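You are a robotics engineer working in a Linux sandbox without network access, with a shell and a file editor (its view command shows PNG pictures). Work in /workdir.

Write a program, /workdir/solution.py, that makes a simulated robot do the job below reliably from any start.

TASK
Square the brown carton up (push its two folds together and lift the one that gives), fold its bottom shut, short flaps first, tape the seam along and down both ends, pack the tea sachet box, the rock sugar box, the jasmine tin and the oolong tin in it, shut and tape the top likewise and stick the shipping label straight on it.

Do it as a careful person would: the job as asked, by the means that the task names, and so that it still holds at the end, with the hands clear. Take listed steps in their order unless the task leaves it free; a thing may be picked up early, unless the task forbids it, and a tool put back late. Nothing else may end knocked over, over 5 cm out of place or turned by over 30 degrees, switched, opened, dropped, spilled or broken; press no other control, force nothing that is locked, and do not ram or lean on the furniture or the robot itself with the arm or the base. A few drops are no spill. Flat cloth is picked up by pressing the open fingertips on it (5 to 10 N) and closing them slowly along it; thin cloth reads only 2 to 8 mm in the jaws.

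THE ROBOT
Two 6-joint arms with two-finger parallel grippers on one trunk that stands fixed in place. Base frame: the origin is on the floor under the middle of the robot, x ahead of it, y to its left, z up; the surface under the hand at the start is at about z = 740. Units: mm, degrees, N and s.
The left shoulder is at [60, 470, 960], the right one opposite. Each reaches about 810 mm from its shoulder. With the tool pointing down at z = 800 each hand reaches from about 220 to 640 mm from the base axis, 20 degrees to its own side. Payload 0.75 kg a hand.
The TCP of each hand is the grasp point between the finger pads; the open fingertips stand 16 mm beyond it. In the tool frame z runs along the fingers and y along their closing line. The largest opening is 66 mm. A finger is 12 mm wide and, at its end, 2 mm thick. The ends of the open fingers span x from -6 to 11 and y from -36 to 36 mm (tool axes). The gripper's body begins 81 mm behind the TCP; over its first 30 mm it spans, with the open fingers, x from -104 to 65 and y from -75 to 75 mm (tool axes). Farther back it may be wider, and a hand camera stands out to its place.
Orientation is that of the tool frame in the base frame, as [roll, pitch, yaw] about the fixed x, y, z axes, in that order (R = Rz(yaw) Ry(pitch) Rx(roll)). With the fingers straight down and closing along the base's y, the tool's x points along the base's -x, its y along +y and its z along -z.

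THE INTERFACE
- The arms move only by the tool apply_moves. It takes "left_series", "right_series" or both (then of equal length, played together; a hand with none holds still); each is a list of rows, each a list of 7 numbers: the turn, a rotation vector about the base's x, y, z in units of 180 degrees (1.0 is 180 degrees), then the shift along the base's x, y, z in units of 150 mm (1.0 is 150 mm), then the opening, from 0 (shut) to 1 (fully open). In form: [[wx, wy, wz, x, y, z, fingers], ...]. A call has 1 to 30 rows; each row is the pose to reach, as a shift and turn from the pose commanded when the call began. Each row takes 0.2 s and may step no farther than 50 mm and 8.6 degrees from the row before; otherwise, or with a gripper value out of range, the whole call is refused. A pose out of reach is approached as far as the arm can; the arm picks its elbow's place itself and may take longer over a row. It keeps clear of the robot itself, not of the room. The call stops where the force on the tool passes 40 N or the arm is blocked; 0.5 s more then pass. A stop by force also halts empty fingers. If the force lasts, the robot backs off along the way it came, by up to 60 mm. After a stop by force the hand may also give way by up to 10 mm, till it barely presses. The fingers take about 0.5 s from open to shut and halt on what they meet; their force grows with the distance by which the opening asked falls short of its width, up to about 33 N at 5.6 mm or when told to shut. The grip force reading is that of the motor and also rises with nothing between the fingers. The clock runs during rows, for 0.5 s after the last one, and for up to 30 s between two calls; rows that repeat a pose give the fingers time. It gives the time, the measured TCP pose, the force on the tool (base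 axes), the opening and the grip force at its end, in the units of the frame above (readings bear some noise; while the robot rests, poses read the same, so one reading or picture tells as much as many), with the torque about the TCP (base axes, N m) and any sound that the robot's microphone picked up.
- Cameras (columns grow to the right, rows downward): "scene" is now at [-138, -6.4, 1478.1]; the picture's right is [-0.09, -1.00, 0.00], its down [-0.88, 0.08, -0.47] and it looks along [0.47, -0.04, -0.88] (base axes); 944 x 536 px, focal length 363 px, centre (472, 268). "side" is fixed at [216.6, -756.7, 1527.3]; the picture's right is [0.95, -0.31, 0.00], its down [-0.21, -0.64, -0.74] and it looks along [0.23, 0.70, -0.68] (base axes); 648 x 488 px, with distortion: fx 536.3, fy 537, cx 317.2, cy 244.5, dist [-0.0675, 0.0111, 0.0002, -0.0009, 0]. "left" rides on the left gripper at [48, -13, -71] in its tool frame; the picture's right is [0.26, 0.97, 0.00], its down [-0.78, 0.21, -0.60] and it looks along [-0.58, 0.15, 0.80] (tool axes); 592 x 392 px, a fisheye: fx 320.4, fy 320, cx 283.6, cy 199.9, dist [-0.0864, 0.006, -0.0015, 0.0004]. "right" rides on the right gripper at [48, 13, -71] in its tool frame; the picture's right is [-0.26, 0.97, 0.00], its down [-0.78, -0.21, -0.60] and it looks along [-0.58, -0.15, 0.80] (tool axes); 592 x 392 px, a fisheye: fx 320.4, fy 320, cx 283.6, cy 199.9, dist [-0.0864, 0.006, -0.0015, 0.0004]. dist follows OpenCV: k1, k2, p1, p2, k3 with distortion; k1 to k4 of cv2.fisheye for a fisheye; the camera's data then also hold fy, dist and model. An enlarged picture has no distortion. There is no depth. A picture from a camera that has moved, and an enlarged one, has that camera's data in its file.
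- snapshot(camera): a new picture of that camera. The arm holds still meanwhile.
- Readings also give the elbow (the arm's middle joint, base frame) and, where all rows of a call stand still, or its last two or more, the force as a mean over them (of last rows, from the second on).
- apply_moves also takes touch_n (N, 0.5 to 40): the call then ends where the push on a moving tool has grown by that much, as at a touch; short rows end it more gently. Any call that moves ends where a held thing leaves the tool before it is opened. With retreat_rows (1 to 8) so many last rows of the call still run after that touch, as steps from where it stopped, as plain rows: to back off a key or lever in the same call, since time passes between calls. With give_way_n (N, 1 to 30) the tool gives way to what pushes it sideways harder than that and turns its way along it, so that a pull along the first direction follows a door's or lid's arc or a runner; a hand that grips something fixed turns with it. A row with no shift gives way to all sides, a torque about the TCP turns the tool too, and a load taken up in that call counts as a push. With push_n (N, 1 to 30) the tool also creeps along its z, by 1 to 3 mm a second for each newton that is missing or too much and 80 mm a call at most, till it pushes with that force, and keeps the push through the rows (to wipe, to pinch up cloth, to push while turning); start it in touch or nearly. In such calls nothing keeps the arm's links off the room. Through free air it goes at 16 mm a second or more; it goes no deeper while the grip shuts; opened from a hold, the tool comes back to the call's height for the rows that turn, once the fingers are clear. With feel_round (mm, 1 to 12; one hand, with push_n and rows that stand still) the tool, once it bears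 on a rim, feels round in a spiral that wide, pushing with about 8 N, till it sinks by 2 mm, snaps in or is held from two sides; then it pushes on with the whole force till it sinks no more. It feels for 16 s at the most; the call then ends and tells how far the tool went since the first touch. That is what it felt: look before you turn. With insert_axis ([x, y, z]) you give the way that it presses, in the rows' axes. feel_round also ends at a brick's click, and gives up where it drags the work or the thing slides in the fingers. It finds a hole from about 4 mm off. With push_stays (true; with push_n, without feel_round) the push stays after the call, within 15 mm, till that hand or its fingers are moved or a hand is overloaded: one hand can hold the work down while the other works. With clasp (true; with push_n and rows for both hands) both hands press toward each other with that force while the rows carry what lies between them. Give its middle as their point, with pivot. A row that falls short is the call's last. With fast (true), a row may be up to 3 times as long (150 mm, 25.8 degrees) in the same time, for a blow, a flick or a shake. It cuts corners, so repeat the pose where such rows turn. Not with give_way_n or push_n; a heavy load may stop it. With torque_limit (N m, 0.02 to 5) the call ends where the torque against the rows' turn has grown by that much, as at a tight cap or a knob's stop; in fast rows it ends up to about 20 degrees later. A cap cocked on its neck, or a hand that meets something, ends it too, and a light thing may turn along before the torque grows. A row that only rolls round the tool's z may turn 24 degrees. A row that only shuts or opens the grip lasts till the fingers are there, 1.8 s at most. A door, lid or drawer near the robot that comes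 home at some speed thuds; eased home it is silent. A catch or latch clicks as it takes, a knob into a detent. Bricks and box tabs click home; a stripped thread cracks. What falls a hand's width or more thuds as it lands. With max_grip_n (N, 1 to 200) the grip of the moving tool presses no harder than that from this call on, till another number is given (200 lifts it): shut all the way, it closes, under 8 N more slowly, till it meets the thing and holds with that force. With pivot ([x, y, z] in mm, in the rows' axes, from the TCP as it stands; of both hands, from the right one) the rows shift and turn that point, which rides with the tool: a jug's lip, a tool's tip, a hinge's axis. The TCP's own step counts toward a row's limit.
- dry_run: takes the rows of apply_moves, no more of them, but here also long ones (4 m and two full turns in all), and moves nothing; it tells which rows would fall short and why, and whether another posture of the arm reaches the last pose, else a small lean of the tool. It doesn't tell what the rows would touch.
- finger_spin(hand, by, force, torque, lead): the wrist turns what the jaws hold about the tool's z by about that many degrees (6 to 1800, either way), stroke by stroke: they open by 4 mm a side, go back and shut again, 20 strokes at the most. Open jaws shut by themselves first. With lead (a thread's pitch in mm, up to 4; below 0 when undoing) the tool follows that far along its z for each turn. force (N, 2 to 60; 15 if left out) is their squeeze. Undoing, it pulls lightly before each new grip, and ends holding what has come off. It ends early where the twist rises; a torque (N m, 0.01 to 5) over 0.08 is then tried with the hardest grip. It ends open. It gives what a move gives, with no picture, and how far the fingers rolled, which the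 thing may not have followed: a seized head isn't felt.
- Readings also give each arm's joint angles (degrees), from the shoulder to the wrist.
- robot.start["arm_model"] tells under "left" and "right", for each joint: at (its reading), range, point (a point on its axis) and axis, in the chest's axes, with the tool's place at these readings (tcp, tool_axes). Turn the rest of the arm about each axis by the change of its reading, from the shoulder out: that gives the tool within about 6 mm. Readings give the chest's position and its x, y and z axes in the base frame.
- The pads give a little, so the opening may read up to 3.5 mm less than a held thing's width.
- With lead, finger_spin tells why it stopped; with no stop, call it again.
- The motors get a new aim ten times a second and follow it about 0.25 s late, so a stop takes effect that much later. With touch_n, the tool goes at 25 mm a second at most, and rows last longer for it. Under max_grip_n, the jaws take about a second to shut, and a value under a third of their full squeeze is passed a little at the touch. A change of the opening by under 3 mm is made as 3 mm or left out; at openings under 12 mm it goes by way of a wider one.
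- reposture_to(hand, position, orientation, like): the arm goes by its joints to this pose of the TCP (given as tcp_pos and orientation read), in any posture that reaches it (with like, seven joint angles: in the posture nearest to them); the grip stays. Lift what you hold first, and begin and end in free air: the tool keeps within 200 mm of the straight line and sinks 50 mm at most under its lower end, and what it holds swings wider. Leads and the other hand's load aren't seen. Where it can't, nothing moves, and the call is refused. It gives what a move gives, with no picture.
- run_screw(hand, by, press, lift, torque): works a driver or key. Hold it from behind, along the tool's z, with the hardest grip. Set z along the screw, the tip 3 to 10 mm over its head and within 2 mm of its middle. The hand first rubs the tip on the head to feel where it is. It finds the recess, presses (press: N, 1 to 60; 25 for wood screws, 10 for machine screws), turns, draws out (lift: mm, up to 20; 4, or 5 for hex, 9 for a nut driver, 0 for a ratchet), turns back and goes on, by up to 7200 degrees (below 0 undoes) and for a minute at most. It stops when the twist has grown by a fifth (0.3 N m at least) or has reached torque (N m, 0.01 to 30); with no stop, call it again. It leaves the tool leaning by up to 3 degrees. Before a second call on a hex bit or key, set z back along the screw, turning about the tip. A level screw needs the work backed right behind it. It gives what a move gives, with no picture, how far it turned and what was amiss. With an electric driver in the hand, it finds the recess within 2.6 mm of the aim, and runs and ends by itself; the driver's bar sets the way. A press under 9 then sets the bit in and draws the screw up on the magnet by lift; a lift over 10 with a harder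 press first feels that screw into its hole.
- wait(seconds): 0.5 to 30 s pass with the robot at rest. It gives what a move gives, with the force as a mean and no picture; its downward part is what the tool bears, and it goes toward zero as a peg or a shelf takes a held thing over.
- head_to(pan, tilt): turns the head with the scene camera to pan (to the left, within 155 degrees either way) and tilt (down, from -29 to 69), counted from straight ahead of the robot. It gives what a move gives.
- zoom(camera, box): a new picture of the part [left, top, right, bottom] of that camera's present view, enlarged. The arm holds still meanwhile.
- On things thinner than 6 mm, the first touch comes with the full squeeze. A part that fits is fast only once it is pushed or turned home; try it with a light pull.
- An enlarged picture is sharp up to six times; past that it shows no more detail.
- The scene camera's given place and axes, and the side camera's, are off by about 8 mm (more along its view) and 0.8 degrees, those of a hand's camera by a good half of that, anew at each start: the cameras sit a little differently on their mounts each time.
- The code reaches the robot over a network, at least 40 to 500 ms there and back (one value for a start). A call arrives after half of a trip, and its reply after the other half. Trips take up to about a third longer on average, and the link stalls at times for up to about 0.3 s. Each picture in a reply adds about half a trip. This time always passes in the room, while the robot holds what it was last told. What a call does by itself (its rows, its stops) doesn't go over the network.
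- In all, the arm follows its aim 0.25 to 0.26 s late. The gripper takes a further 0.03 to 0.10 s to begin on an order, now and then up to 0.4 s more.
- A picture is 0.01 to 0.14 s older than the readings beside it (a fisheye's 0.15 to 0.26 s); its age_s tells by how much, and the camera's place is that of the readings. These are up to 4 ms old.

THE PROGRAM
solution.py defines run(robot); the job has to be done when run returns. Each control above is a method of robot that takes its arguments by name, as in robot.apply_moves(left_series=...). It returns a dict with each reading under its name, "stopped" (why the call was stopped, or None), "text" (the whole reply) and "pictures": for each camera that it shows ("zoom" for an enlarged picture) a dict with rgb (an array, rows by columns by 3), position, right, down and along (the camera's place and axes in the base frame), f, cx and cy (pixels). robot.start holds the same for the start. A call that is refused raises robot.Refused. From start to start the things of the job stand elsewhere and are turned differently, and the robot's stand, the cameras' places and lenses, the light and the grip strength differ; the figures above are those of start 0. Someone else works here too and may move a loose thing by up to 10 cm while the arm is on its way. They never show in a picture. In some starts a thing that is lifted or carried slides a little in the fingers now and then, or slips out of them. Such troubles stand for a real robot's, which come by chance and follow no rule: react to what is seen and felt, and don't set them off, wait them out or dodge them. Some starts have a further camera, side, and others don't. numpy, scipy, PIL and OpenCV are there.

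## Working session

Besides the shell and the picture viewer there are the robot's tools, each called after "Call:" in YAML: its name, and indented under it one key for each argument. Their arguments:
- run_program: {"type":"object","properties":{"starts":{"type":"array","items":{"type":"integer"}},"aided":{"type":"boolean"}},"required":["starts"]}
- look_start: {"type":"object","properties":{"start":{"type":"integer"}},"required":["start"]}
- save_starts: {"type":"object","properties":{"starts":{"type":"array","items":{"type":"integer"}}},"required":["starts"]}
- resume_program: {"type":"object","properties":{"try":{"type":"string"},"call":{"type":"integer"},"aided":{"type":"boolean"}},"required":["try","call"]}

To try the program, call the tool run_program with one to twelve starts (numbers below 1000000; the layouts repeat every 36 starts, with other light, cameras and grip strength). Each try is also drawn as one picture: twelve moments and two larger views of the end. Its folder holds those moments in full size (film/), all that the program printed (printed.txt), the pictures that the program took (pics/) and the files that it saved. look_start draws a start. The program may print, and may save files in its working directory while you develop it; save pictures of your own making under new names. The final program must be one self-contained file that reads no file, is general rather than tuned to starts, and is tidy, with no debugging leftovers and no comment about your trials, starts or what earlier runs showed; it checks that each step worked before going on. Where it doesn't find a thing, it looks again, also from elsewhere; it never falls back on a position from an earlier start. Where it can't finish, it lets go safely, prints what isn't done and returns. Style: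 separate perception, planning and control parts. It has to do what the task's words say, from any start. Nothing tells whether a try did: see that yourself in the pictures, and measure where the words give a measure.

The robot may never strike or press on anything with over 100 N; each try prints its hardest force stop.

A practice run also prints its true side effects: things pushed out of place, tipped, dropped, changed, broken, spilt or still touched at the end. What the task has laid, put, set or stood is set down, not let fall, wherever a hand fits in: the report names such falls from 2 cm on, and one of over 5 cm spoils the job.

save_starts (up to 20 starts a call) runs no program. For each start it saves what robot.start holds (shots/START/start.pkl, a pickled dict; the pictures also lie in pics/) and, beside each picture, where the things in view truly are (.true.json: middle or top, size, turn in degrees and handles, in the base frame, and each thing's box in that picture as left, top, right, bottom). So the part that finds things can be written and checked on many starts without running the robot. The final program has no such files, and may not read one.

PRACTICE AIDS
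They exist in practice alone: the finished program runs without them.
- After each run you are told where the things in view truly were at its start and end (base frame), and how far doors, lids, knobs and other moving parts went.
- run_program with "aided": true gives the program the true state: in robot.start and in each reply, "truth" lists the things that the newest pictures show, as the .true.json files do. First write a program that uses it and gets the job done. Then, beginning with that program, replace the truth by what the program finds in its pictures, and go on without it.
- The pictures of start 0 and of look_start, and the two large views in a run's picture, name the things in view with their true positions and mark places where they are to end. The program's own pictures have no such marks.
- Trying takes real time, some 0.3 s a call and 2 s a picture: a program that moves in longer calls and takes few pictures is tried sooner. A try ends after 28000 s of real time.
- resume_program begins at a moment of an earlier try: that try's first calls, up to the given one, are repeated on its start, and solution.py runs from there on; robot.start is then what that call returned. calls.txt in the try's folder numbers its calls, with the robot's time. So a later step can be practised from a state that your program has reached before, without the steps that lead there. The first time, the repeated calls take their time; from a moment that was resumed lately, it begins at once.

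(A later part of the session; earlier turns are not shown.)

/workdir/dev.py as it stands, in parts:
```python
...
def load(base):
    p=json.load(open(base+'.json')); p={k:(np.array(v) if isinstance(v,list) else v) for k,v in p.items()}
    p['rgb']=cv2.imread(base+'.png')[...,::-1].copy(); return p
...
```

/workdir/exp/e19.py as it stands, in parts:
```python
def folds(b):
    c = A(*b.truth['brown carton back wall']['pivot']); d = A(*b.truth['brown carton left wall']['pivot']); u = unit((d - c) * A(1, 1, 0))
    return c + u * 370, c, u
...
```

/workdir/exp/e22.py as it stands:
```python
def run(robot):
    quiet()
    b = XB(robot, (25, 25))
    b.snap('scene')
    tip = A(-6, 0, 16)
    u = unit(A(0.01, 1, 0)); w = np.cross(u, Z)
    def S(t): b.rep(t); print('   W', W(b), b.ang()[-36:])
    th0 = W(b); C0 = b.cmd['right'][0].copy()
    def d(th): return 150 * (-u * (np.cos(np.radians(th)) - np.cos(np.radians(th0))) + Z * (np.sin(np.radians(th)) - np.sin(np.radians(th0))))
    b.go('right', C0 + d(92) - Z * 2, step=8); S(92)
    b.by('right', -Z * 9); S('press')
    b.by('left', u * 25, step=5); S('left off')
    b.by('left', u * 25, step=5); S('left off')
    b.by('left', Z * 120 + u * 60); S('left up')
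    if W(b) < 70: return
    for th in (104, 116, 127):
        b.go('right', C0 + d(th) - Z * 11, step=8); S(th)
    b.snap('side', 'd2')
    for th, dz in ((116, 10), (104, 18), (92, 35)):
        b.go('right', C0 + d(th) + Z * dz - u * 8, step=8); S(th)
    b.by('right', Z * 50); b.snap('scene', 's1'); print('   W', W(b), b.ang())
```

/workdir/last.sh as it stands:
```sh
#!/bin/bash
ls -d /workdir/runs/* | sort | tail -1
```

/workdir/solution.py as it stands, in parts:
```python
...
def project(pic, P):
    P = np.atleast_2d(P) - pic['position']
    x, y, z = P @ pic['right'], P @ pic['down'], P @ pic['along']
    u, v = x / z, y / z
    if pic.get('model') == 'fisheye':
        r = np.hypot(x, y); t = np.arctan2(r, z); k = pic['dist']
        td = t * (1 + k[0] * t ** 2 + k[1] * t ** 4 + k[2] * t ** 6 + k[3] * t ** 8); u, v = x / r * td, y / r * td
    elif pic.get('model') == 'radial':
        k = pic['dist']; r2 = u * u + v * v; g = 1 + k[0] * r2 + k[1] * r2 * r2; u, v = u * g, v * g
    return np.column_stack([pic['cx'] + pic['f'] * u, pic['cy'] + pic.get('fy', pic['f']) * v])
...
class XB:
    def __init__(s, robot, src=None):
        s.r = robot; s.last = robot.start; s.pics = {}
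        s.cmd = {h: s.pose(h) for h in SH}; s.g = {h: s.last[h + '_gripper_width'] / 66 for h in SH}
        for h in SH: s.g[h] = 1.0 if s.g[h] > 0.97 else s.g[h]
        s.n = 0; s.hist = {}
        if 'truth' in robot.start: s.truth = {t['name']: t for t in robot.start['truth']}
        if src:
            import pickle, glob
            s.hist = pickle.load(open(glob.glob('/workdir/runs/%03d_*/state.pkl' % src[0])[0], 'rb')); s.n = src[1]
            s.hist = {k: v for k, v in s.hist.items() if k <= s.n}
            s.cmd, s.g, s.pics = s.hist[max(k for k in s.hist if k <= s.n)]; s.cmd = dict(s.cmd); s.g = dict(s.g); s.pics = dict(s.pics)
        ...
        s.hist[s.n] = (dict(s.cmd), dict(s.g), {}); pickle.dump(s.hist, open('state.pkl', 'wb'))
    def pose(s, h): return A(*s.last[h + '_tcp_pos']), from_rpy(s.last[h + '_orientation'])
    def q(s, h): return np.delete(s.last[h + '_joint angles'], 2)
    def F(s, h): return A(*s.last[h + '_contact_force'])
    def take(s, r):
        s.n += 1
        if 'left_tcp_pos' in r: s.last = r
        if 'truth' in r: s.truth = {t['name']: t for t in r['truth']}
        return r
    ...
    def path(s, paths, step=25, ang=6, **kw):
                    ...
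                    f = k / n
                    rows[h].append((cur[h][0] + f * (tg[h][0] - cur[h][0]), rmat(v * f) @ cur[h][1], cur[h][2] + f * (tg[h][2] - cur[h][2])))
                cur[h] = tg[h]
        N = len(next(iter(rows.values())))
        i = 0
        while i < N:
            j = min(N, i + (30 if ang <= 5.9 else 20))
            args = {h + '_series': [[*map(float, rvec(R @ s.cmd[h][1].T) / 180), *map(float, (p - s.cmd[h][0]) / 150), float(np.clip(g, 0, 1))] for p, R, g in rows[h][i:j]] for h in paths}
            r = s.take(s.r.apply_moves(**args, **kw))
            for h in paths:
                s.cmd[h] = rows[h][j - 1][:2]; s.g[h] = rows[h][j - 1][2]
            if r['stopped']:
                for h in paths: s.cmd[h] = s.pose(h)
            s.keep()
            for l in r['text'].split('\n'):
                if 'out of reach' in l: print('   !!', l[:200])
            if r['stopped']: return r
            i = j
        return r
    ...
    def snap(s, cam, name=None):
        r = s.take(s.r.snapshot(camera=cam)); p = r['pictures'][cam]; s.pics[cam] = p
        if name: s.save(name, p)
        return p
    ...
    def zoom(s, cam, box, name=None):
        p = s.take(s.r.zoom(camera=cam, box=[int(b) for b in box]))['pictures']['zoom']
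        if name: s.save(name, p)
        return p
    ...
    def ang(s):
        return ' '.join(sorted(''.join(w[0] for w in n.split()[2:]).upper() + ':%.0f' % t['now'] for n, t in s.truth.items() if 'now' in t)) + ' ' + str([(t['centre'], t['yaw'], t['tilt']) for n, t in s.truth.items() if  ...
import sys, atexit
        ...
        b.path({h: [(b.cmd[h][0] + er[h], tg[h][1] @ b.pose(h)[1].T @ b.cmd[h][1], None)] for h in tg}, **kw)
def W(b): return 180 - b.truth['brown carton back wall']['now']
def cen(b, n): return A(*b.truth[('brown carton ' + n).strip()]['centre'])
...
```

```bash
cd /workdir
cat > src/a_geom.py <<'E'
"""Erects, packs, tapes and labels a carton with two arms.

The parts are: geometry and the arm's model, control, perception, planning, and the job's steps.
Lengths are in mm, angles in degrees and forces in N, all in the robot's base frame.
"""
from collections import namedtuple

import cv2
import numpy as np
from scipy import ndimage, optimize
from scipy.spatial.transform import Rotation


# ======================================================================================
# Geometry and the arm's model
# ======================================================================================

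X, Y, Z = np.eye(3)
LEFT, RIGHT = 'left', 'right'
HANDS = (LEFT, RIGHT)
OUTWARD = {LEFT: 1, RIGHT: -1}

TABLE = 740.0
PLATFORM_EDGE, PLATFORM_TOP = 165.0, 833.0

JOINT_LOW = np.array([-173, -102, 6, -173, -103, -173.0])
JOINT_HIGH = np.array([173, 68, 174, 173, 124, 173.0])
UPPER_ARM, FOREARM, HAND_LENGTH = np.array([60.0, 0, 300]), 300.0, 199.7
FULL_OPENING = 66.0
TIP = np.array([0, 0, 16.0])
TOE = np.array([-6, 0, 16.0])    # the fingertips' corner on their straight side
HEEL = np.array([6, 0, 16.0])    # and on their tapered side


class Trouble(Exception):
    """A step cannot be done."""


def vec(*values):
    return np.array(values, float)


def unit(v):
    return np.asarray(v, float) / np.linalg.norm(v)


def flat(v):
    return vec(v[0], v[1], 0)


def at_height(p, z):
    return vec(p[0], p[1], z)


def cos(angle):
    return np.cos(np.radians(angle))


def sin(angle):
    return np.sin(np.radians(angle))


def atan2(y, x):
    return np.degrees(np.arctan2(y, x))


def wrap(angle, period=360):
    return (angle + period / 2) % period - period / 2


def heading(v):
    return atan2(v[1], v[0])


def toward(angle):
    return vec(cos(angle), sin(angle), 0)


def rot(axis, angle):
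    x, y, z = unit(axis)
    cross = np.array([[0, -z, y], [z, 0, -x], [-y, x, 0]])
    return np.eye(3) + sin(angle) * cross + (1 - cos(angle)) * cross @ cross


def turn_of(R):
    """The rotation vector of R, in degrees."""
    return np.degrees(Rotation.from_matrix(R).as_rotvec())


def turned_by(v):
    return Rotation.from_rotvec(np.radians(v)).as_matrix()


def frame(z, x):
    """Axes whose z is as given and whose x is as near to the given one as can be."""
    z = unit(z)
    x = unit(x - z * (x @ z))
    return np.column_stack([x, np.cross(z, x), z])


DOWN = frame(-Z, -X)
WRIST_TO_TOOL = frame(X, -Z)


def shoulder(hand):
    return vec(60, 470 * OUTWARD[hand], 960)


def arm_chain(hand, q):
    """For joint angles q: a point on each joint's axis, the axes, and the tool's position and axes."""
    s = -OUTWARD[hand]
    waist = rot(Z, s * q[0])
    elbow = shoulder(hand) + waist @ rot(Y, q[1]) @ UPPER_ARM
    forearm = waist @ rot(Y, q[1] + q[2] - 90)
    wrist = elbow + forearm[:, 0] * FOREARM
    bent = forearm @ rot(X, s * q[3]) @ rot(Y, q[4])
    R = bent @ rot(X, s * q[5]) @ WRIST_TO_TOOL
    points = np.array([shoulder(hand), shoulder(hand), elbow, wrist, wrist, wrist])
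    axes = np.array([s * Z, waist[:, 1], waist[:, 1], s * forearm[:, 0], bent[:, 1], s * bent[:, 0]])
    return points, axes, wrist + R[:, 2] * HAND_LENGTH, R


def postures(hand, p, R):
    """All joint angles within range that put the tool at this pose."""
    s = -OUTWARD[hand]
    w = p - R[:, 2] * HAND_LENGTH - shoulder(hand)
    out, span, upper = np.hypot(w[0], w[1]), np.linalg.norm(w), np.linalg.norm(UPPER_ARM)
    if not 80 < span < upper + FOREARM - 2:
        return []
    lean = atan2(out, w[2]) - np.degrees(np.arccos((upper ** 2 + span ** 2 - FOREARM ** 2) / (2 * upper * span)))
    lift = lean - atan2(UPPER_ARM[0], UPPER_ARM[2])
    pitch = atan2(upper * cos(lean) - w[2], out - upper * sin(lean))
    M = (rot(Z, heading(w)) @ rot(Y, pitch)).T @ R @ WRIST_TO_TOOL.T
    bend = np.degrees(np.arccos(np.clip(M[0, 0], -1, 1)))
    twist, roll = atan2(M[1, 0], -M[2, 0]), atan2(M[0, 1], M[0, 2])
    arm = (s * heading(w), lift, pitch + 90 - lift)
    both = (vec(*arm, s * twist, bend, s * roll), vec(*arm, s * wrap(twist + 180), -bend, s * wrap(roll + 180)))
    return [q for q in both if (q >= JOINT_LOW).all() and (q <= JOINT_HIGH).all()]


def next_posture(hand, p, R, q, jump=40):
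    """The posture for this pose that follows on from q, or None."""
    near = [n for n in postures(hand, p, R) if np.abs(n - q).max() < jump]
    return min(near, key=lambda n: np.abs(n - q).max()) if near else None
E
cat > src/b_control.py <<'E'


# ======================================================================================
# Control
# ======================================================================================

FRICTION_LAG = np.array([0.19, 0.9, 0.43, 0.2, 0.3, 0.21])    # degrees that a moving joint trails by
STIFFNESS = np.array([2.7, 2.6, 3.0, 1.27, 1.3, 0.6])         # N m per degree
NO_FORCE = np.zeros(3)

# A tool pose, the opening in mm, and a force for the tool to exert at a point given in its own axes.
Goal = namedtuple('Goal', 'p R opening force point', defaults=(None, NO_FORCE, TIP))


class Unreachable(Trouble):
    pass


def joint_lead(hand, q, play, force, point):
    """How far the joints' aim must lead q to make up for friction and sag and to exert the force."""
    points, axes, p, R = arm_chain(hand, q)
    out = np.cross(axes[1], Z)
    upper, fore = (points[2] - points[1]) @ out / 300, (points[3] - points[2]) @ out / 300
    droop = axes @ np.cross(R[:, 2], -Z)
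    sag = vec(0, upper + 0.7 * fore + 0.15 * droop[1], 0.45 * fore + 0.1 * droop[2], 0.45 * droop[3],
              0.25 * droop[4], 0)
    torque = np.sum(axes * np.cross(p + R @ point - points, force), axis=1) / 1000
    return FRICTION_LAG * play - sag + torque / STIFFNESS


def between(a, b, share):
    R = turned_by(turn_of(b.R @ a.R.T) * share) @ a.R
    mix = [u + (v - u) * share for u, v in ((a.p, b.p), (a.opening, b.opening), (a.force, b.force))]
    return Goal(mix[0], R, mix[1], mix[2], b.point)


class Arm:
    """What is wanted of one arm, what it was told, and what it reads."""

    def __init__(self, hand, reply):
        self.hand = hand
        self.read(reply)
        self.goal = Goal(self.p, self.R, self.opening)
        self.trim = np.zeros(3), np.eye(3)
        self.plan_q, self.play = self.q, np.zeros(6)
        self.sent = self.aim(self.goal, self.q, self.play)

    def read(self, reply):
        self.p = vec(*reply[self.hand + '_tcp_pos'])
        self.R = Rotation.from_euler('xyz', reply[self.hand + '_orientation'], degrees=True).as_matrix()
        q = np.delete(reply[self.hand + '_joint angles'], 2)
        exact = next_posture(self.hand, self.p, self.R, q, jump=3)
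        self.q = q if exact is None else exact
        self.force = vec(*reply[self.hand + '_contact_force'])
        self.opening = float(reply[self.hand + '_gripper_width'])

    def at(self, point):
        return self.p + self.R @ point

    def miss(self, point=TIP):
        """From where a point of the tool is to where it is wanted."""
        return self.goal.p + self.goal.R @ point - self.at(point)

    def aim(self, goal, q, play):
        p, R = arm_chain(self.hand, q + joint_lead(self.hand, q, play, goal.force, goal.point))[2:]
        return p + self.trim[0], R @ self.trim[1]

    def plan(self, goals):
        """For each goal of a finely cut way: the goal, its posture, the joints' play and the pose to ask for."""
        q, play, rows = self.plan_q, self.play, []
        for goal in goals:
            new = next_posture(self.hand, goal.p, goal.R, q)
            if new is None:
                raise Unreachable(f'the {self.hand} arm cannot reach {np.round(goal.p)}')
            q, play = new, np.clip(play + (new - q) / 0.1, -1, 1)
            rows.append((goal, q, play, self.aim(goal, q, play)))
        return rows

    def learn(self):
        """In free air, what the tool misses its goal by is added to all further aims."""
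        self.trim = self.trim[0] + self.goal.p - self.p, self.trim[1] @ self.R.T @ self.goal.R
        self.plan_q = self.q

    def stay(self):
        """Takes the place where the tool stands for its goal."""
        self.goal = self.goal._replace(p=self.p, R=self.R, force=NO_FORCE)
        self.plan_q = self.q


class Motion:
    """Moves the arms along straight ways, making up for their soft joints."""

    def __init__(self, robot):
        self.robot = robot
        self.arms = {hand: Arm(hand, robot.start) for hand in HANDS}

    def __getitem__(self, hand):
        return self.arms[hand]

    def call(self, name, **arguments):
        reply = getattr(self.robot, name)(**arguments)
        if 'left_tcp_pos' in reply:
            for arm in self.arms.values():
                arm.read(reply)
        return reply

    def cut(self, ways, step, turn):
        """Cuts the hands' ways, which are played together, into short steps."""
        last = {hand: self[hand].goal for hand in ways}
        fine = {hand: [] for hand in ways}
        for goals in zip(*ways.values()):
            goals = {hand: goal if goal.opening is not None else goal._replace(opening=last[hand].opening)
                     for hand, goal in zip(ways, goals)}
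            count = max(max(np.linalg.norm(goal.p - last[hand].p) / step,
                            np.linalg.norm(turn_of(goal.R @ last[hand].R.T)) / turn,
                            np.linalg.norm(goal.force - last[hand].force) / 5, 1) for hand, goal in goals.items())
            count = int(np.ceil(count - 1e-6))
            for hand, goal in goals.items():
                fine[hand] += [between(last[hand], goal, (k + 1) / count) for k in range(count)]
            last = goals
        return fine

    def reaches(self, ways):
        try:
            for hand, goals in self.cut(ways, 28, 5.5).items():
                self[hand].plan(goals)
        except Unreachable:
            return False
        return True

    def move(self, ways, step=28, turn=5.5, free=True, **options):
        """Plays the hands' ways (lists of goals). Returns why the robot stopped early, or None.

        free says that the hands end in free air, so that what they miss by can be learned from.
        """
        plans = {hand: self[hand].plan(goals) for hand, goals in self.cut(ways, step, turn).items()}
        count = len(next(iter(plans.values())))
        for first in range(0, count, 24):
            part = {hand: rows[first:first + 24] for hand, rows in plans.items()}
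            reply = self.call('apply_moves', **self.series(part), **options)
            for hand, rows in part.items():
                arm = self[hand]
                arm.goal, arm.plan_q, arm.play, arm.sent = rows[-1]
                if reply['stopped']:
                    arm.stay()
                    arm.sent = arm.p, arm.R
            if reply['stopped']:
                return reply['stopped']
        if free:
            for hand in ways:
                self[hand].learn()
        return None

    def series(self, part):
        """The rows for apply_moves; an overlong step is halved for all hands."""
        rows = {}
        for hand, plan in part.items():
            p0, R0 = self[hand].sent
            rows[hand] = np.array([[0] * 6 + [self[hand].goal.opening]]
                                  + [[*turn_of(R @ R0.T), *(p - p0), goal.opening] for goal, _, _, (p, R) in plan])
        steps = np.max([np.maximum(np.linalg.norm(np.diff(r[:, :3], axis=0), axis=1) / 8.3,
                                   np.linalg.norm(np.diff(r[:, 3:6], axis=0), axis=1) / 48) for r in rows.values()], 0)
        times = np.concatenate([k + np.arange(1, int(s) + 2) / (int(s) + 1) for k, s in enumerate(steps)])
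        scale = [180] * 3 + [150] * 3 + [FULL_OPENING]
        series = {}
        for hand, r in rows.items():
            r = np.column_stack([np.interp(times, np.arange(len(r)), column) for column in r.T]) / scale
            r[:, 6] = np.clip(r[:, 6], 0, 1)
            series[hand + '_series'] = r.tolist()
        return series

    def go(self, hand, *goals, **options):
        return self.move({hand: list(goals)}, **options)

    def shifted(self, hand, by, **changes):
        goal = self[hand].goal
        return goal._replace(p=goal.p + by, **changes)

    def shift(self, hand, by, **options):
        return self.go(hand, self.shifted(hand, by), **options)

    def settle(self, *hands, within=1.2):
        """Brings hands in free air closer to their goals."""
        for _ in range(2):
            off = [hand for hand in hands if np.linalg.norm(self[hand].miss()) > within]
            if off:
                self.move({hand: [self[hand].goal] for hand in off})

    def grip(self, hand, opening, **options):
        return self.go(hand, self[hand].goal._replace(opening=opening), free=False, **options)

    def feel(self, hand, direction, reach, lag=2.5, step=3.0, point=TIP):
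        """Goes on in short steps till the tool is held back by lag. Says whether it was."""
        start = self[hand].miss(point) @ direction
        for _ in range(int(np.ceil(reach / step))):
            if self.shift(hand, direction * step, free=False):
                return True
            if self[hand].miss(point) @ direction - max(min(start, 1.0), -1.0) > lag:
                return True
        return False
E
cat > src/z_dev.py <<'E'


# ---------------------------------------------------------------- dev harness
import sys, pickle, glob, json, os
np.set_printoptions(precision=1, suppress=True, linewidth=200)
def iv(v): return '(' + ','.join('%.0f' % x for x in v) + ')'
class Spy:
    """wraps the robot: counts calls, keeps the truth"""
    def __init__(s, robot, n=0):
        s.r = robot; s.start = robot.start; s.Refused = robot.Refused; s.n = n; s.last = robot.start; s.truth = {}; s.fresh = set(); s.note(robot.start)
    def note(s, r):
        if 'truth' in r:
            s.fresh = {t['name'] for t in r['truth']}; s.truth.update({t['name']: t for t in r['truth']})
    def __getattr__(s, name):
        def f(**kw):
            r = getattr(s.r, name)(**kw); s.n += 1; s.last = r; s.note(r)
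            for l in r.get('text', '').split('\n'):
                if 'out of reach' in l or 'sound' in l.lower() or 'heard' in l: print('   !! [%d]' % s.n, l[:200])
            if r.get('stopped'): print('   !! [%d] STOP' % s.n, str(r['stopped'])[:150])
            return r
        return f
SPY = None
def angs():
    T = SPY.truth
    s = ' '.join(sorted(''.join(w[0] for w in n.split()[2:]).upper() + ':%.0f' % t['now'] for n, t in T.items() if 'now' in t and n in SPY.fresh))
    if 'brown carton' in SPY.fresh: t = T['brown carton']; s += ' %s y%.0f t%.0f' % (iv(t['centre']), t['yaw'], t['tilt'])
    return s
def cen(n): return vec(*SPY.truth[('brown carton ' + n).strip()]['centre'])
def rep(m, tag='', hands=HANDS, a=True):
    o = '[%d] %s' % (SPY.n, tag)
    for h in hands:
        k = m[h]; o += ' | %s p%s miss%s r%.0f F%s w%.0f' % (h[0], iv(k.p), iv(k.miss()), np.linalg.norm(turn_of(k.goal.R @ k.R.T)), iv(k.force), k.opening)
    print(o + ('\n      ' + angs() if a else ''))
def savepic(name, p):
    cv2.imwrite(name + '.png', p['rgb'][..., ::-1])
    json.dump({k: (v.tolist() if hasattr(v, 'tolist') else v) for k, v in p.items() if k != 'rgb'}, open(name + '.json', 'w'))
_P = {}
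def snap(cam, name=None):
    p = SPY.snapshot(camera=cam)['pictures'][cam]; _P[cam] = p
    if name: savepic(name, p)
    return p
def look(cam, P, half, name):
    pic = _P.get(cam) or snap(cam); d = P - pic['position']; z = d @ pic['along']
    c = vec(pic['cx'], pic['cy']) + pic['f'] * vec(d @ pic['right'], d @ pic['down']) / z; r = pic['f'] * half / z; H, W = pic['rgb'].shape[:2]
    p = SPY.zoom(camera=cam, box=[int(v) for v in (max(0, c[0] - r), max(0, c[1] - r), min(W, c[0] + r), min(H, c[1] + r))])['pictures']['zoom']
    savepic(name, p); return p
class _Pk(pickle.Pickler):
    def persistent_id(s, o):
        if isinstance(o, Spy): return ('spy',)
        if isinstance(o, type) and globals().get(o.__name__) is o and o.__module__ == __name__: return ('cls', o.__name__)
    def reducer_override(s, o):
        c = type(o)
        if globals().get(c.__name__) is c and c.__module__ == __name__ and not isinstance(o, Spy):
            if isinstance(o, tuple): return c, tuple(o)
            return object.__new__, (c,), o.__dict__
        return NotImplemented
class _Up(pickle.Unpickler):
    def persistent_load(s, i): return SPY if i[0] == 'spy' else globals()[i[1]]
def keep(state, tag=''):
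    _Pk(open('ck%d.pkl' % SPY.n, 'wb')).dump((state, SPY.truth)); print('== checkpoint %d %s' % (SPY.n, tag))
def begin(robot, src=None):
    global SPY
    sys.stdout = open('log.txt', 'w', buffering=1)
    SPY = Spy(robot, src[1] if src else 0)
    if src:
        fs = glob.glob('/workdir/runs/%03d_%s/ck%d.pkl' % (src[0], src[2] if len(src) > 2 else '*', src[1]))
        state, truth = _Up(open(fs[0], 'rb')).load(); truth.update(SPY.truth); SPY.truth = truth
        return state
E
cat > bld.sh <<'E'
#!/bin/bash
# usage: bld.sh [exp/file.py] -> solution.py from src/[a-y]_*.py (+ dev harness + experiment)
if [ -n "$1" ]; then cat src/[a-y]_*.py src/z_dev.py "$@" > solution.py; else cat src/[a-y]_*.py > solution.py; fi; python3 -m py_compile solution.py
E
chmod +x bld.sh
cat > exp/f1.py <<'E'
def press_goal(hand, tip, u, tilt, point=TOE, force=NO_FORCE):
    s = OUTWARD[hand]
    R = rot(np.cross(u, Z), -s * tilt) @ frame(-Z, s * u)
    return Goal(tip - R @ point, R, 6.6, force, point)
def W(): return 180 - SPY.truth['brown carton back wall']['now']
def folds():
    c = vec(*SPY.truth['brown carton back wall']['pivot']); d = vec(*SPY.truth['brown carton left wall']['pivot']); u = unit(flat(d - c))
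    return at_height(c + u * 370, TABLE), at_height(c, TABLE), u
def run(robot):
    begin(robot); m = Motion(SPY)
    SPY.head_to(pan=0, tilt=52); snap('scene')
    a, c, u = folds(); ends = {LEFT: a, RIGHT: c}
    m.move({h: [press_goal(h, ends[h] + u * OUTWARD[h] * 12 + Z * 40, u, 18)] for h in HANDS}); rep(m, 'above')
    m.move({h: [m.shifted(h, -Z * 25)] for h in HANDS}); rep(m, 'low')
    zt = {}
    for h in HANDS:
        m.feel(h, -Z, 25); zt[h] = m[h].at(TOE)[2]; rep(m, 'touch', [h], 0)
    print(zt)
    for hr in (7, 6, 8, 5):
        a, c, u = folds(); tip = {LEFT: at_height(a + u * 10, zt[LEFT] + 0.3), RIGHT: at_height(c - u * 10, zt[RIGHT] + hr)}
        m.move({h: [press_goal(h, tip[h] + Z * 6, u, 18)] for h in HANDS}); rep(m, 'up', a=0)
        m.move({h: [press_goal(h, tip[h], u, 18)] for h in HANDS}, free=False); rep(m, 'level', a=0)
        m.move({h: [press_goal(h, tip[h] - u * OUTWARD[h] * 13, u, 18)] for h in HANDS}, step=4, free=False); rep(m, 'meet', a=0)
        tip = {h: tip[h] + u * (u @ (m[h].at(TOE) - tip[h])) for h in HANDS}; print('gap', (tip[LEFT] - tip[RIGHT]) @ u)
        for F in (10, 20, 28):
            m.move({h: [press_goal(h, tip[h], u, 18, force=-u * OUTWARD[h] * F)] for h in HANDS}, free=False); rep(m, F, a=0); print('   dz', [m[h].at(TOE)[2] - zt[h] for h in HANDS])
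        B = tip[RIGHT] + u * 150
        def arc(th): return B + 150 * (-u * cos(th) + Z * sin(th))
        m.go(RIGHT, press_goal(RIGHT, arc(14), u, 18, force=u * 26), step=6, free=False); rep(m, 'lift'); print(W())
        if W() > 6: break
        m.go(RIGHT, press_goal(RIGHT, arc(2), u, 18, force=u * 10), step=8, free=False)
        m.move({h: [press_goal(h, tip[h] + u * OUTWARD[h] * 12 + Z * 3, u, 18)] for h in HANDS})
    keep(m)
    H0 = m[LEFT].at(HEEL); H0[2] = zt[LEFT] + 4
    for th, shift, tl, F in ((22, 0, 18, 20), (32, 10, 18, 13), (45, 30, 22, 10), (58, 50, 34, 9), (70, 55, 42, 7), (80, 55, 42, 6)):
        d = unit(u * 370 - (arc(th) - tip[RIGHT]))
        m.move({LEFT: [press_goal(LEFT, H0 - u * (shift + 12 * (cos(18) - cos(tl))), u, tl, HEEL, -u * F * (d @ u))],
                RIGHT: [press_goal(RIGHT, arc(th) - u * shift, u, 18, force=d * F)]}, step=8, free=False); rep(m, th)
    m.go(RIGHT, press_goal(RIGHT, arc(90) - u * 55, u, 18, force=-Z * 11 + u * 2), step=8, free=False); rep(m, 90)
    m.go(LEFT, m.shifted(LEFT, u * 50 + Z * 5, force=NO_FORCE), step=6); m.shift(LEFT, Z * 150 + u * 20); rep(m, 'left off')
    for th in (105, 120, 135, 147):
        n = unit(B - arc(th))
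        m.go(RIGHT, press_goal(RIGHT, arc(th) - u * 55, u, 18, force=n * 7 - Z * 4), step=8, free=False); rep(m, th, [RIGHT])
    for th in (130, 115, 100, 85):
        m.go(RIGHT, press_goal(RIGHT, arc(th) - u * 55 + Z * (147 - th) * 0.15, u, 18), step=8, free=False); rep(m, th, [RIGHT])
    m.shift(RIGHT, Z * 60); snap('scene', 's1'); rep(m, 'end'); keep(m)
E
./bld.sh exp/f1.py
```

```text
(no output)
```

Call:
run_program:
  starts: [31]
  aided: true

```text
start 31: the program ran to its end; ended at 92 s after 67 calls; force stops 0; side effects: none; picture: runs/036_start31/film.png
truly, at the start (base frame, mm): brown carton middle [386.0, -51.0, 742.0], turned -97.0 degrees; tea sachet box middle [402.0, 186.0, 761.0], turned 145.0 degrees; brown carton inside top [342.0, -46.0, 818.0], turned -97.0 degrees; rock sugar box middle [474.0, 331.0, 758.0], turned 97.0 degrees; jasmine tin middle [388.0, 337.0, 761.0], turned 116.0 degrees; oolong tin middle [539.0, 159.0, 761.0], turned 124.0 degrees; shipping label middle [653.0, -323.0, 815.0], turned -103.0 degrees; brown carton back bottom flap middle [280.0, -189.0, 751.0], turned to 0.0 degrees (shut 90.0, open 0.0); brown carton back wall middle [368.0, -200.0, 751.0], turned to 178.0 degrees (shut 90.0, open 0.0); brown carton front bottom flap middle [298.0, -40.0, 742.0], turned to 0.0 degrees (shut 90.0, open 0.0); brown carton left bottom flap middle [306.0, -6.0, 748.0], turned to 0.0 degrees (shut 90.0, open 0.0); brown carton left wall middle [390.0, -16.0, 748.0], turned to 2.0 degrees (shut 90.0, open 0.0); brown carton back top flap middle [456.0, -211.0, 751.0], turned to 0.0 degrees (shut 90.0, open 0.0); brown carton front top flap middle [474.0, -62.0, 742.0], turned to 0.0 degrees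 (shut 90.0, open 0.0); brown carton left top flap middle [475.0, -26.0, 748.0], turned to 0.0 degrees (shut 90.0, open 0.0); red tape gun middle [429.0, -392.0, 769.0], turned -9.0 degrees
truly, at the end (base frame, mm): brown carton middle [391.0, -17.0, 742.0], turned -97.0 degrees; tea sachet box middle [402.0, 186.0, 761.0], turned 145.0 degrees; brown carton inside top [347.0, -12.0, 818.0], turned -97.0 degrees; rock sugar box middle [474.0, 331.0, 758.0], turned 97.0 degrees; jasmine tin middle [388.0, 337.0, 761.0], turned 116.0 degrees; oolong tin middle [539.0, 159.0, 761.0], turned 124.0 degrees; shipping label middle [653.0, -323.0, 815.0], turned -103.0 degrees; brown carton left wall middle [395.0, 17.0, 748.0], turned to 2.0 degrees (shut 90.0, open 0.0); brown carton left top flap middle [480.0, 7.0, 748.0], turned to 0.0 degrees (shut 90.0, open 0.0); brown carton left bottom flap middle [311.0, 28.0, 748.0], turned to 0.0 degrees (shut 90.0, open 0.0); brown carton back wall middle [372.0, -166.0, 751.0], turned to 178.0 degrees (shut 90.0, open 0.0); brown carton right wall middle [367.0, -201.0, 744.0], turned to 2.0 degrees (shut 90.0, open 0.0); brown carton front top flap middle [479.0, -29.0, 742.0], turned to 0.0 degrees (shut 90.0, open 0.0); brown carton front bottom flap middle [303.0, -6.0, 742.0], turned to 0.0 degrees (shut 90.0, open 0.0); brown carton back bottom flap middle [284.0, -155.0, 751.0], turned to 0.0 degrees (shut 90.0, open 0.0); brown carton right bottom flap middle [283.0, -190.0, 744.0], turned to -0.0 degrees (shut 90.0, open 0.0)
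truly, parts that move: brown carton back bottom flap turns from 90 (shut) to 0 (open) degrees: 0 at the start, 0 to 0 on the way, 0 at the end; brown carton back wall turns from 90 (shut) to 0 (open) degrees: 178 at the start, 178 to 178 on the way, 178 at the end; brown carton front bottom flap turns from 90 (shut) to 0 (open) degrees: 0 at the start, 0 to 0 on the way, 0 at the end; brown carton left bottom flap turns from 90 (shut) to 0 (open) degrees: 0 at the start, 0 to 0 on the way, 0 at the end; brown carton left wall turns from 90 (shut) to 0 (open) degrees: 2 at the start, 2 to 2 on the way, 2 at the end; brown carton back top flap turns from 90 (shut) to 0 (open) degrees: 0 at the start, 0 to 0 on the way, 0 at the end; brown carton front top flap turns from 90 (shut) to 0 (open) degrees: 0 at the start, 0 to 0 on the way, 0 at the end; brown carton left top flap turns from 90 (shut) to 0 (open) degrees: 0 at the start, 0 to 0 on the way, 0 at the end
```

```bash
cd /workdir; D=$(./last.sh); cat $D/log.txt | cut -c1-200
```

```text
[3] above | l p(402,79,793) miss(-0,2,0) r1 F(-2,2,2) w7 | r p(350,-332,790) miss(1,1,4) r1 F(0,0,1) w6
      BBF:0 BTF:0 BW:178 FBF:0 FTF:0 LBF:0 LTF:0 LW:2 (386,-51,742) y-97 t0
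[4] low | l p(403,82,769) miss(-1,-1,-1) r0 F(-2,2,1) w7 | r p(352,-331,769) miss(-1,-0,-1) r0 F(-1,-0,1) w6
      BBF:0 BTF:0 BW:178 FBF:0 FTF:0 LBF:0 LTF:0 LW:2 (386,-51,742) y-97 t0
[8] touch | l p(402,81,761) miss(0,-1,-5) r0 F(-5,7,11) w6
[12] touch | r p(353,-332,759) miss(-1,0,-3) r1 F(-8,-5,16) w7
{'left': np.float64(747.6558300352259), 'right': np.float64(746.0307418953271)}
[13] up | l p(400,80,762) miss(2,-1,5) r0 F(1,-0,-2) w7 | r p(352,-329,772) miss(-0,-1,1) r0 F(-0,-0,-2) w6
[14] level | l p(404,77,764) miss(-2,1,-3) r1 F(-2,3,0) w7 | r p(350,-330,766) miss(1,1,0) r0 F(0,0,2) w6
[15] meet | l p(402,64,766) miss(-1,1,-4) r1 F(-4,3,1) w7 | r p(355,-317,767) miss(-2,1,-0) r0 F(-3,-1,1) w6
gap 363.45068423673115
[16] 10 | l p(396,48,773) miss(4,17,-12) r2 F(-3,2,1) w7 | r p(355,-311,768) miss(-2,-7,-2) r1 F(-1,-1,-0) w6
   dz [np.float64(12.228741023022963), np.float64(8.581344251364953)]
[17] 20 | l p(389,34,778) miss(12,32,-17) r3 F(-1,2,0) w7 | r p(355,-303,769) miss(-2,-14,-3) r1 F(-1,0,1) w6
   dz [np.float64(17.303043387069806), np.float64(9.956833221000238)]
[18] 28 | l p(383,22,781) miss(17,43,-20) r5 F(-1,1,0) w7 | r p(355,-297,771) miss(-2,-21,-5) r2 F(-0,-2,-1) w6
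   dz [np.float64(21.128571631473733), np.float64(11.832804281880499)]
[19] lift | l p(383,21,782) miss(17,44,-21) r5 F(-1,2,-0) w7 | r p(359,-291,815) miss(-6,-23,-12) r3 F(-1,-0,-3) w6
      BBF:0 BTF:0 BW:178 FBF:0 FTF:0 LBF:0 LTF:0 LW:2 (387,-42,742) y-97 t0
2.0
[22] up | l p(402,87,768) miss(1,1,-0) r0 F(3,-2,-2) w7 | r p(351,-321,771) miss(1,0,1) r0 F(-3,-1,1) w6
[23] level | l p(404,88,767) miss(-1,-0,-5) r0 F(-1,0,1) w7 | r p(353,-319,766) miss(-1,-1,-1) r0 F(-2,-1,1) w6
[24] meet | l p(403,74,768) miss(-2,1,-6) r0 F(-3,3,1) w7 | r p(355,-308,765) miss(-1,0,0) r0 F(-2,-1,1) w6
gap 363.6163046193562
[25] 10 | l p(397,59,773) miss(5,15,-12) r2 F(-3,2,1) w7 | r p(358,-300,768) miss(-5,-8,-3) r1 F(-3,-1,1) w6
   dz [np.float64(12.38912375850282), np.float64(8.638402582498884)]
[26] 20 | l p(389,44,777) miss(12,31,-16) r3 F(-1,0,-0) w7 | r p(360,-292,771) miss(-6,-16,-5) r2 F(-2,-1,-0) w6
   dz [np.float64(16.544229346893303), np.float64(11.433908925661171)]
[27] 28 | l p(384,34,780) miss(18,42,-19) r4 F(0,1,-1) w7 | r p(361,-284,773) miss(-7,-24,-8) r2 F(-1,-1,-0) w6
   dz [np.float64(19.925698684201393), np.float64(13.769697913048049)]
[28] lift | l p(384,33,781) miss(17,42,-20) r4 F(-2,1,0) w7 | r p(362,-280,814) miss(-8,-23,-13) r3 F(-0,-1,-4) w6
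      BBF:0 BTF:0 BW:178 FBF:0 FTF:0 LBF:0 LTF:0 LW:2 (388,-33,742) y-97 t0
2.0
[31] up | l p(403,98,767) miss(2,-1,0) r1 F(4,-3,-2) w7 | r p(353,-312,772) miss(1,0,2) r1 F(1,-0,-2) w6
[32] level | l p(408,95,766) miss(-3,1,-5) r1 F(0,-1,2) w7 | r p(353,-312,767) miss(1,0,0) r0 F(0,-0,2) w6
[33] meet | l p(406,81,767) miss(-3,3,-6) r1 F(-3,2,1) w7 | r p(357,-299,768) miss(-1,1,-0) r0 F(-3,-2,2) w6
gap 361.902288723091
[34] 10 | l p(401,63,774) miss(2,18,-13) r2 F(-3,3,1) w7 | r p(358,-294,769) miss(-2,-6,-2) r1 F(-2,-2,0) w6
   dz [np.float64(13.652216627443636), np.float64(9.56323811982827)]
[35] 20 | l p(393,49,778) miss(10,33,-17) r4 F(-1,2,1) w7 | r p(357,-286,771) miss(-2,-13,-3) r1 F(-1,-1,-0) w6
   dz [np.float64(17.2070320898315), np.float64(11.457940523396474)]
[36] 28 | l p(389,37,783) miss(14,45,-22) r5 F(-1,1,0) w7 | r p(361,-278,774) miss(-5,-21,-7) r2 F(-0,-1,-1) w6
   dz [np.float64(22.711832998073305), np.float64(15.012927907470953)]
[37] lift | l p(389,36,784) miss(14,46,-23) r5 F(-1,2,0) w7 | r p(362,-271,816) miss(-6,-24,-13) r3 F(0,0,-2) w6
      BBF:0 BTF:0 BW:178 FBF:0 FTF:0 LBF:0 LTF:0 LW:2 (389,-30,742) y-97 t0
2.0
[40] up | l p(405,100,768) miss(1,-1,-0) r0 F(3,-3,-3) w7 | r p(354,-309,769) miss(-0,0,2) r0 F(-2,-1,1) w6
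[41] level | l p(407,100,767) miss(-2,-0,-5) r1 F(1,-1,2) w7 | r p(354,-308,766) miss(-1,-1,-2) r0 F(-1,0,1) w6
[42] meet | l p(406,86,767) miss(-2,1,-6) r1 F(-4,3,1) w7 | r p(355,-295,765) miss(0,-0,-0) r0 F(-2,-2,2) w6
gap 362.9373784115269
[43] 10 | l p(398,70,771) miss(6,16,-10) r2 F(-2,2,1) w7 | r p(356,-288,766) miss(-1,-7,-2) r1 F(-1,-2,1) w6
   dz [np.float64(10.010132515288092), np.float64(6.599930669870787)]
[44] 20 | l p(393,56,777) miss(11,30,-16) r3 F(-2,2,1) w7 | r p(359,-280,769) miss(-4,-16,-5) r1 F(-2,1,-1) w6
   dz [np.float64(16.264502334735766), np.float64(9.695199315961531)]
[45] 28 | l p(388,44,781) miss(16,43,-20) r4 F(-1,2,-1) w7 | r p(360,-273,771) miss(-5,-23,-7) r2 F(-1,-0,-1) w6
   dz [np.float64(20.347517872402136), np.float64(11.930159288374057)]
[46] lift | l p(388,43,782) miss(16,44,-21) r5 F(0,1,0) w7 | r p(362,-268,814) miss(-7,-24,-13) r3 F(0,-1,-3) w6
      BBF:0 BTF:0 BW:178 FBF:0 FTF:0 LBF:0 LTF:0 LW:2 (391,-17,742) y-97 t0
2.0
== checkpoint 48 
[49] 22 | l p(399,69,786) miss(8,29,-17) r3 F(2,-1,-3) w7 | r p(358,-269,826) miss(-2,-16,-6) r2 F(-1,-0,-3) w6
      BBF:0 BTF:0 BW:178 FBF:0 FTF:0 LBF:0 LTF:0 LW:2 (391,-17,742) y-97 t0
[50] 32 | l p(400,66,785) miss(5,22,-17) r3 F(-3,3,1) w7 | r p(356,-271,846) miss(1,-12,-2) r1 F(-1,-0,-3) w6
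      BBF:0 BTF:0 BW:178 FBF:0 FTF:0 LBF:0 LTF:0 LW:2 (391,-17,742) y-97 t0
[51] 45 | l p(398,52,782) miss(4,16,-13) r2 F(-3,3,2) w7 | r p(355,-273,871) miss(2,-9,-0) r1 F(-0,-0,-3) w6
      BBF:0 BTF:0 BW:178 FBF:0 FTF:0 LBF:0 LTF:0 LW:2 (391,-17,742) y-97 t0
[52] 58 | l p(396,39,780) miss(5,11,-12) r2 F(1,-1,2) w7 | r p(356,-268,890) miss(2,-7,1) r1 F(-1,-0,-3) w6
      BBF:0 BTF:0 BW:178 FBF:0 FTF:0 LBF:0 LTF:0 LW:2 (391,-17,742) y-97 t0
[53] 70 | l p(396,39,777) miss(4,8,-10) r2 F(0,-0,1) w7 | r p(358,-247,903) miss(3,-5,3) r0 F(-3,-3,-1) w6
      BBF:0 BTF:0 BW:178 FBF:0 FTF:0 LBF:0 LTF:0 LW:2 (391,-17,742) y-97 t0
[54] 80 | l p(395,40,776) miss(5,7,-8) r1 F(0,1,2) w7 | r p(361,-223,909) miss(3,-4,3) r0 F(-3,-2,-0) w6
      BBF:0 BTF:0 BW:178 FBF:0 FTF:0 LBF:0 LTF:0 LW:2 (391,-17,742) y-97 t0
[55] 90 | l p(395,40,776) miss(5,6,-8) r1 F(-1,2,0) w7 | r p(359,-205,896) miss(9,5,18) r3 F(-3,-2,0) w6
      BBF:0 BTF:0 BW:178 FBF:0 FTF:0 LBF:0 LTF:0 LW:2 (391,-17,742) y-97 t0
[57] left off | l p(411,116,924) miss(-2,-0,-1) r0 F(0,-0,-3) w7 | r p(359,-205,896) miss(8,4,18) r3 F(-2,-2,1) w6
      BBF:0 BTF:0 BW:178 FBF:0 FTF:0 LBF:0 LTF:0 LW:2 (391,-17,742) y-97 t0
[58] 105 | r p(364,-171,887) miss(9,9,22) r4 F(-3,-2,0) w6
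      BBF:0 BTF:0 BW:178 FBF:0 FTF:0 LBF:0 LTF:0 LW:2 (391,-17,742) y-97 t0
[59] 120 | r p(369,-139,871) miss(9,13,23) r4 F(-2,-4,1) w6
      BBF:0 BTF:0 BW:178 FBF:0 FTF:0 LBF:0 LTF:0 LW:2 (391,-17,742) y-97 t0
[60] 135 | r p(374,-110,847) miss(7,15,24) r4 F(-2,-3,0) w6
      BBF:0 BTF:0 BW:178 FBF:0 FTF:0 LBF:0 LTF:0 LW:2 (391,-17,742) y-97 t0
[61] 147 | r p(377,-92,823) miss(7,17,24) r4 F(-2,-3,2) w6
      BBF:0 BTF:0 BW:178 FBF:0 FTF:0 LBF:0 LTF:0 LW:2 (391,-17,742) y-97 t0
[62] 130 | r p(379,-107,878) miss(1,2,4) r1 F(3,4,-1) w6
      BBF:0 BTF:0 BW:178 FBF:0 FTF:0 LBF:0 LTF:0 LW:2 (391,-17,742) y-97 t0
[63] 115 | r p(374,-139,902) miss(2,1,3) r0 F(4,2,-0) w6
      BBF:0 BTF:0 BW:178 FBF:0 FTF:0 LBF:0 LTF:0 LW:2 (391,-17,742) y-97 t0
[64] 100 | r p(369,-175,917) miss(1,-0,2) r0 F(3,3,-0) w6
      BBF:0 BTF:0 BW:178 FBF:0 FTF:0 LBF:0 LTF:0 LW:2 (391,-17,742) y-97 t0
[65] 85 | r p(364,-214,921) miss(1,-0,2) r0 F(4,2,-1) w6
      BBF:0 BTF:0 BW:178 FBF:0 FTF:0 LBF:0 LTF:0 LW:2 (391,-17,742) y-97 t0
[67] end | l p(412,116,930) miss(-4,0,-8) r1 F(0,-0,-2) w7 | r p(365,-215,982) miss(1,1,1) r0 F(0,-0,-3) w6
      BBF:0 BTF:0 BW:178 FBF:0 FTF:0 LBF:0 LTF:0 LW:2 (391,-17,742) y-97 t0
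== checkpoint 67 
```

```bash
cd /workdir; cat > exp/f2.py <<'E'
def run(robot):
    begin(robot); m = Motion(SPY); rng = np.random.default_rng(int(abs(robot.start['left_tcp_pos'][0]) * 10)); D = []
    for h in HANDS:
        o = LEFT if h == RIGHT else RIGHT; s = OUTWARD[h]
        m.go(o, Goal(vec(330, -s * 400, 1000), DOWN))
        p = vec(350, s * 200, 950); m.call('reposture_to', hand=h, position=list(p), orientation=[180., 0., 180.]); a = m[h]
        a.sent = p, DOWN; a.stay(); a.trim = np.zeros(3), np.eye(3)
        for i in range(72):
            for k in range(500):
                if i % 4 == 0:
                    g = Goal(vec(rng.uniform(270, 480), s * rng.uniform(-60, 330), rng.uniform(850, 960)), rot(X, -s * rng.uniform(-10, 50)) @ rot(Y, rng.uniform(-30, 10)) @ rot(Z, rng.uniform(-90, 90)) @ DOWN)
                else:
                    g = m.shifted(h, unit(rng.normal(size=3) * vec(1, 1, 2)) * rng.uniform(3, 20))
                    if g.p[2] < 845: continue
                if m.reaches({h: [g]}): break
            q0 = a.q
            m.go(h, g, free=False)
            D.append(dict(h=h, q0=q0, q=a.q, plan=a.plan_q, play=a.play, qc=next_posture(h, *a.sent, a.q), miss=a.miss(), F=a.force))
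    pickle.dump(D, open('D.pkl', 'wb'))
E
./bld.sh exp/f2.py
cat > tmp/fitm.py <<'E'
exec(open('src/a_geom.py').read())
import pickle,glob
np.set_printoptions(precision=2,suppress=True,linewidth=200)
for d in sorted(glob.glob('runs/037_*')):
    D=pickle.load(open(d+'/D.pkl','rb'))
    for h in HANDS:
        E=[e for e in D if e['h']==h]; print(d,h,'miss',np.mean([e['miss'] for e in E],0),np.std([e['miss'] for e in E],0))
        G=[]
        for e in E:
            points,axes,p,R=arm_chain(h,e['q']); out=np.cross(axes[1],Z); dr=axes@np.cross(R[:,2],-Z)
            G.append([(points[2]-points[1])@out/300,(points[3]-points[2])@out/300,*dr[1:5]])
        G=np.array(G); L=np.array([e['qc']-e['q'] for e in E]); P=np.array([e['play'] for e in E]); dq=np.array([e['q']-e['q0'] for e in E])
        for j in range(6):
            m=(np.abs(P[:,j])>0.99)&(dq[:,j]*P[:,j]>0.1)
            g={0:0*G[:,0],1:G[:,0]+0.7*G[:,1]+0.15*G[:,2],2:G[:,1]+0.22*G[:,3],3:G[:,4],4:G[:,5],5:0*G[:,0]}[j]
            M=np.column_stack([P[m,j],P[m,j]*np.abs(g[m]),g[m],np.ones(m.sum())]); k=np.linalg.lstsq(M,L[m,j],rcond=None)[0]
            print('  j',j,m.sum(),(np.abs(P[:,j])>0.99).sum(),k,'res %.2f'%(L[m,j]-M@k).std(),'g %.2f..%.2f'%(g.min(),g.max()))
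E
```

```text
(no output)
```

Call:
run_program:
  starts: [31]
  aided: true

```text
start 31: the program ran to its end; ended at 239 s after 155 calls; force stops 0; side effects: none; picture: runs/037_start31/film.png
truly, at the start (base frame, mm): brown carton middle [386.0, -51.0, 742.0], turned -97.0 degrees; tea sachet box middle [402.0, 186.0, 761.0], turned 145.0 degrees; brown carton inside top [342.0, -46.0, 818.0], turned -97.0 degrees; rock sugar box middle [474.0, 331.0, 758.0], turned 97.0 degrees; jasmine tin middle [388.0, 337.0, 761.0], turned 116.0 degrees; oolong tin middle [539.0, 159.0, 761.0], turned 124.0 degrees; shipping label middle [653.0, -323.0, 815.0], turned -103.0 degrees; brown carton back bottom flap middle [280.0, -189.0, 751.0], turned to 0.0 degrees (shut 90.0, open 0.0); brown carton back wall middle [368.0, -200.0, 751.0], turned to 178.0 degrees (shut 90.0, open 0.0); brown carton front bottom flap middle [298.0, -40.0, 742.0], turned to 0.0 degrees (shut 90.0, open 0.0); brown carton left bottom flap middle [306.0, -6.0, 748.0], turned to 0.0 degrees (shut 90.0, open 0.0); brown carton left wall middle [390.0, -16.0, 748.0], turned to 2.0 degrees (shut 90.0, open 0.0); brown carton back top flap middle [456.0, -211.0, 751.0], turned to 0.0 degrees (shut 90.0, open 0.0); brown carton front top flap middle [474.0, -62.0, 742.0], turned to 0.0 degrees (shut 90.0, open 0.0); brown carton left top flap middle [475.0, -26.0, 748.0], turned to 0.0 degrees (shut 90.0, open 0.0); red tape gun middle [429.0, -392.0, 769.0], turned -9.0 degrees
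truly, at the end (base frame, mm): brown carton middle [386.0, -51.0, 742.0], turned -97.0 degrees; tea sachet box middle [402.0, 186.0, 761.0], turned 145.0 degrees; brown carton inside top [342.0, -46.0, 818.0], turned -97.0 degrees; rock sugar box middle [474.0, 331.0, 758.0], turned 97.0 degrees; jasmine tin middle [388.0, 337.0, 761.0], turned 116.0 degrees; oolong tin middle [539.0, 159.0, 761.0], turned 124.0 degrees; shipping label middle [653.0, -323.0, 815.0], turned -103.0 degrees; brown carton back top flap middle [456.0, -211.0, 751.0], turned to 0.0 degrees (shut 90.0, open 0.0); brown carton back wall middle [368.0, -200.0, 751.0], turned to 178.0 degrees (shut 90.0, open 0.0); brown carton front top flap middle [474.0, -62.0, 742.0], turned to 0.0 degrees (shut 90.0, open 0.0); red tape gun middle [429.0, -392.0, 769.0], turned -9.0 degrees; brown carton left top flap middle [475.0, -26.0, 748.0], turned to 0.0 degrees (shut 90.0, open 0.0); brown carton back bottom flap middle [280.0, -189.0, 751.0], turned to 0.0 degrees (shut 90.0, open 0.0); label feeder middle [679.0, -329.0, 777.0], turned -103.0 degrees; brown carton left wall middle [390.0, -16.0, 748.0], turned to 2.0 degrees (shut 90.0, open 0.0); brown carton front bottom flap middle [298.0, -40.0, 742.0], turned to 0.0 degrees (shut 90.0, open 0.0)
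truly, parts that move: brown carton back bottom flap turns from 90 (shut) to 0 (open) degrees: 0 at the start, 0 to 0 on the way, 0 at the end; brown carton back wall turns from 90 (shut) to 0 (open) degrees: 178 at the start, 178 to 178 on the way, 178 at the end; brown carton front bottom flap turns from 90 (shut) to 0 (open) degrees: 0 at the start, 0 to 0 on the way, 0 at the end; brown carton left bottom flap turns from 90 (shut) to 0 (open) degrees: 0 at the start, 0 to 0 on the way, 0 at the end; brown carton left wall turns from 90 (shut) to 0 (open) degrees: 2 at the start, 2 to 2 on the way, 2 at the end; brown carton back top flap turns from 90 (shut) to 0 (open) degrees: 0 at the start, 0 to 0 on the way, 0 at the end; brown carton front top flap turns from 90 (shut) to 0 (open) degrees: 0 at the start, 0 to 0 on the way, 0 at the end; brown carton left top flap turns from 90 (shut) to 0 (open) degrees: 0 at the start, 0 to 0 on the way, 0 at the end
```

```bash
cd /workdir; python3 tmp/fitm.py
```

```text
runs/037_start31 left miss [-0.71  0.   -0.06] [0.69 0.63 2.7 ]
  j 0 62 66 [0.16 0.   0.   0.05] res 0.09 g 0.00..0.00
  j 1 55 67 [-0.15  1.07 -1.   -0.17] res 0.16 g 1.00..1.69
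  j 2 65 70 [-0.45  1.   -0.54  0.3 ] res 0.27 g 0.75..1.08
  j 3 50 58 [ 0.56 -0.64 -0.41  0.21] res 0.39 g -0.60..0.44
  j 4 64 69 [ 0.32 -0.14 -0.09 -0.09] res 0.24 g -0.37..0.45
  j 5 65 69 [ 0.29  0.    0.   -0.12] res 0.37 g 0.00..0.00
runs/037_start31 right miss [-0.31 -0.25  0.03] [0.61 0.56 1.92]
  j 0 64 70 [0.19 0.   0.   0.  ] res 0.11 g 0.00..0.00
  j 1 59 69 [ 0.5   0.52 -1.13  0.05] res 0.11 g 0.50..1.62
  j 2 65 71 [ 0.42  0.02 -0.23 -0.14] res 0.17 g 0.74..1.03
  j 3 53 59 [ 0.19  0.01 -0.38 -0.01] res 0.24 g -0.59..0.29
  j 4 64 70 [ 0.25  0.19 -0.36  0.04] res 0.20 g -0.37..0.51
  j 5 66 69 [0.22 0.   0.   0.03] res 0.27 g 0.00..0.00
```

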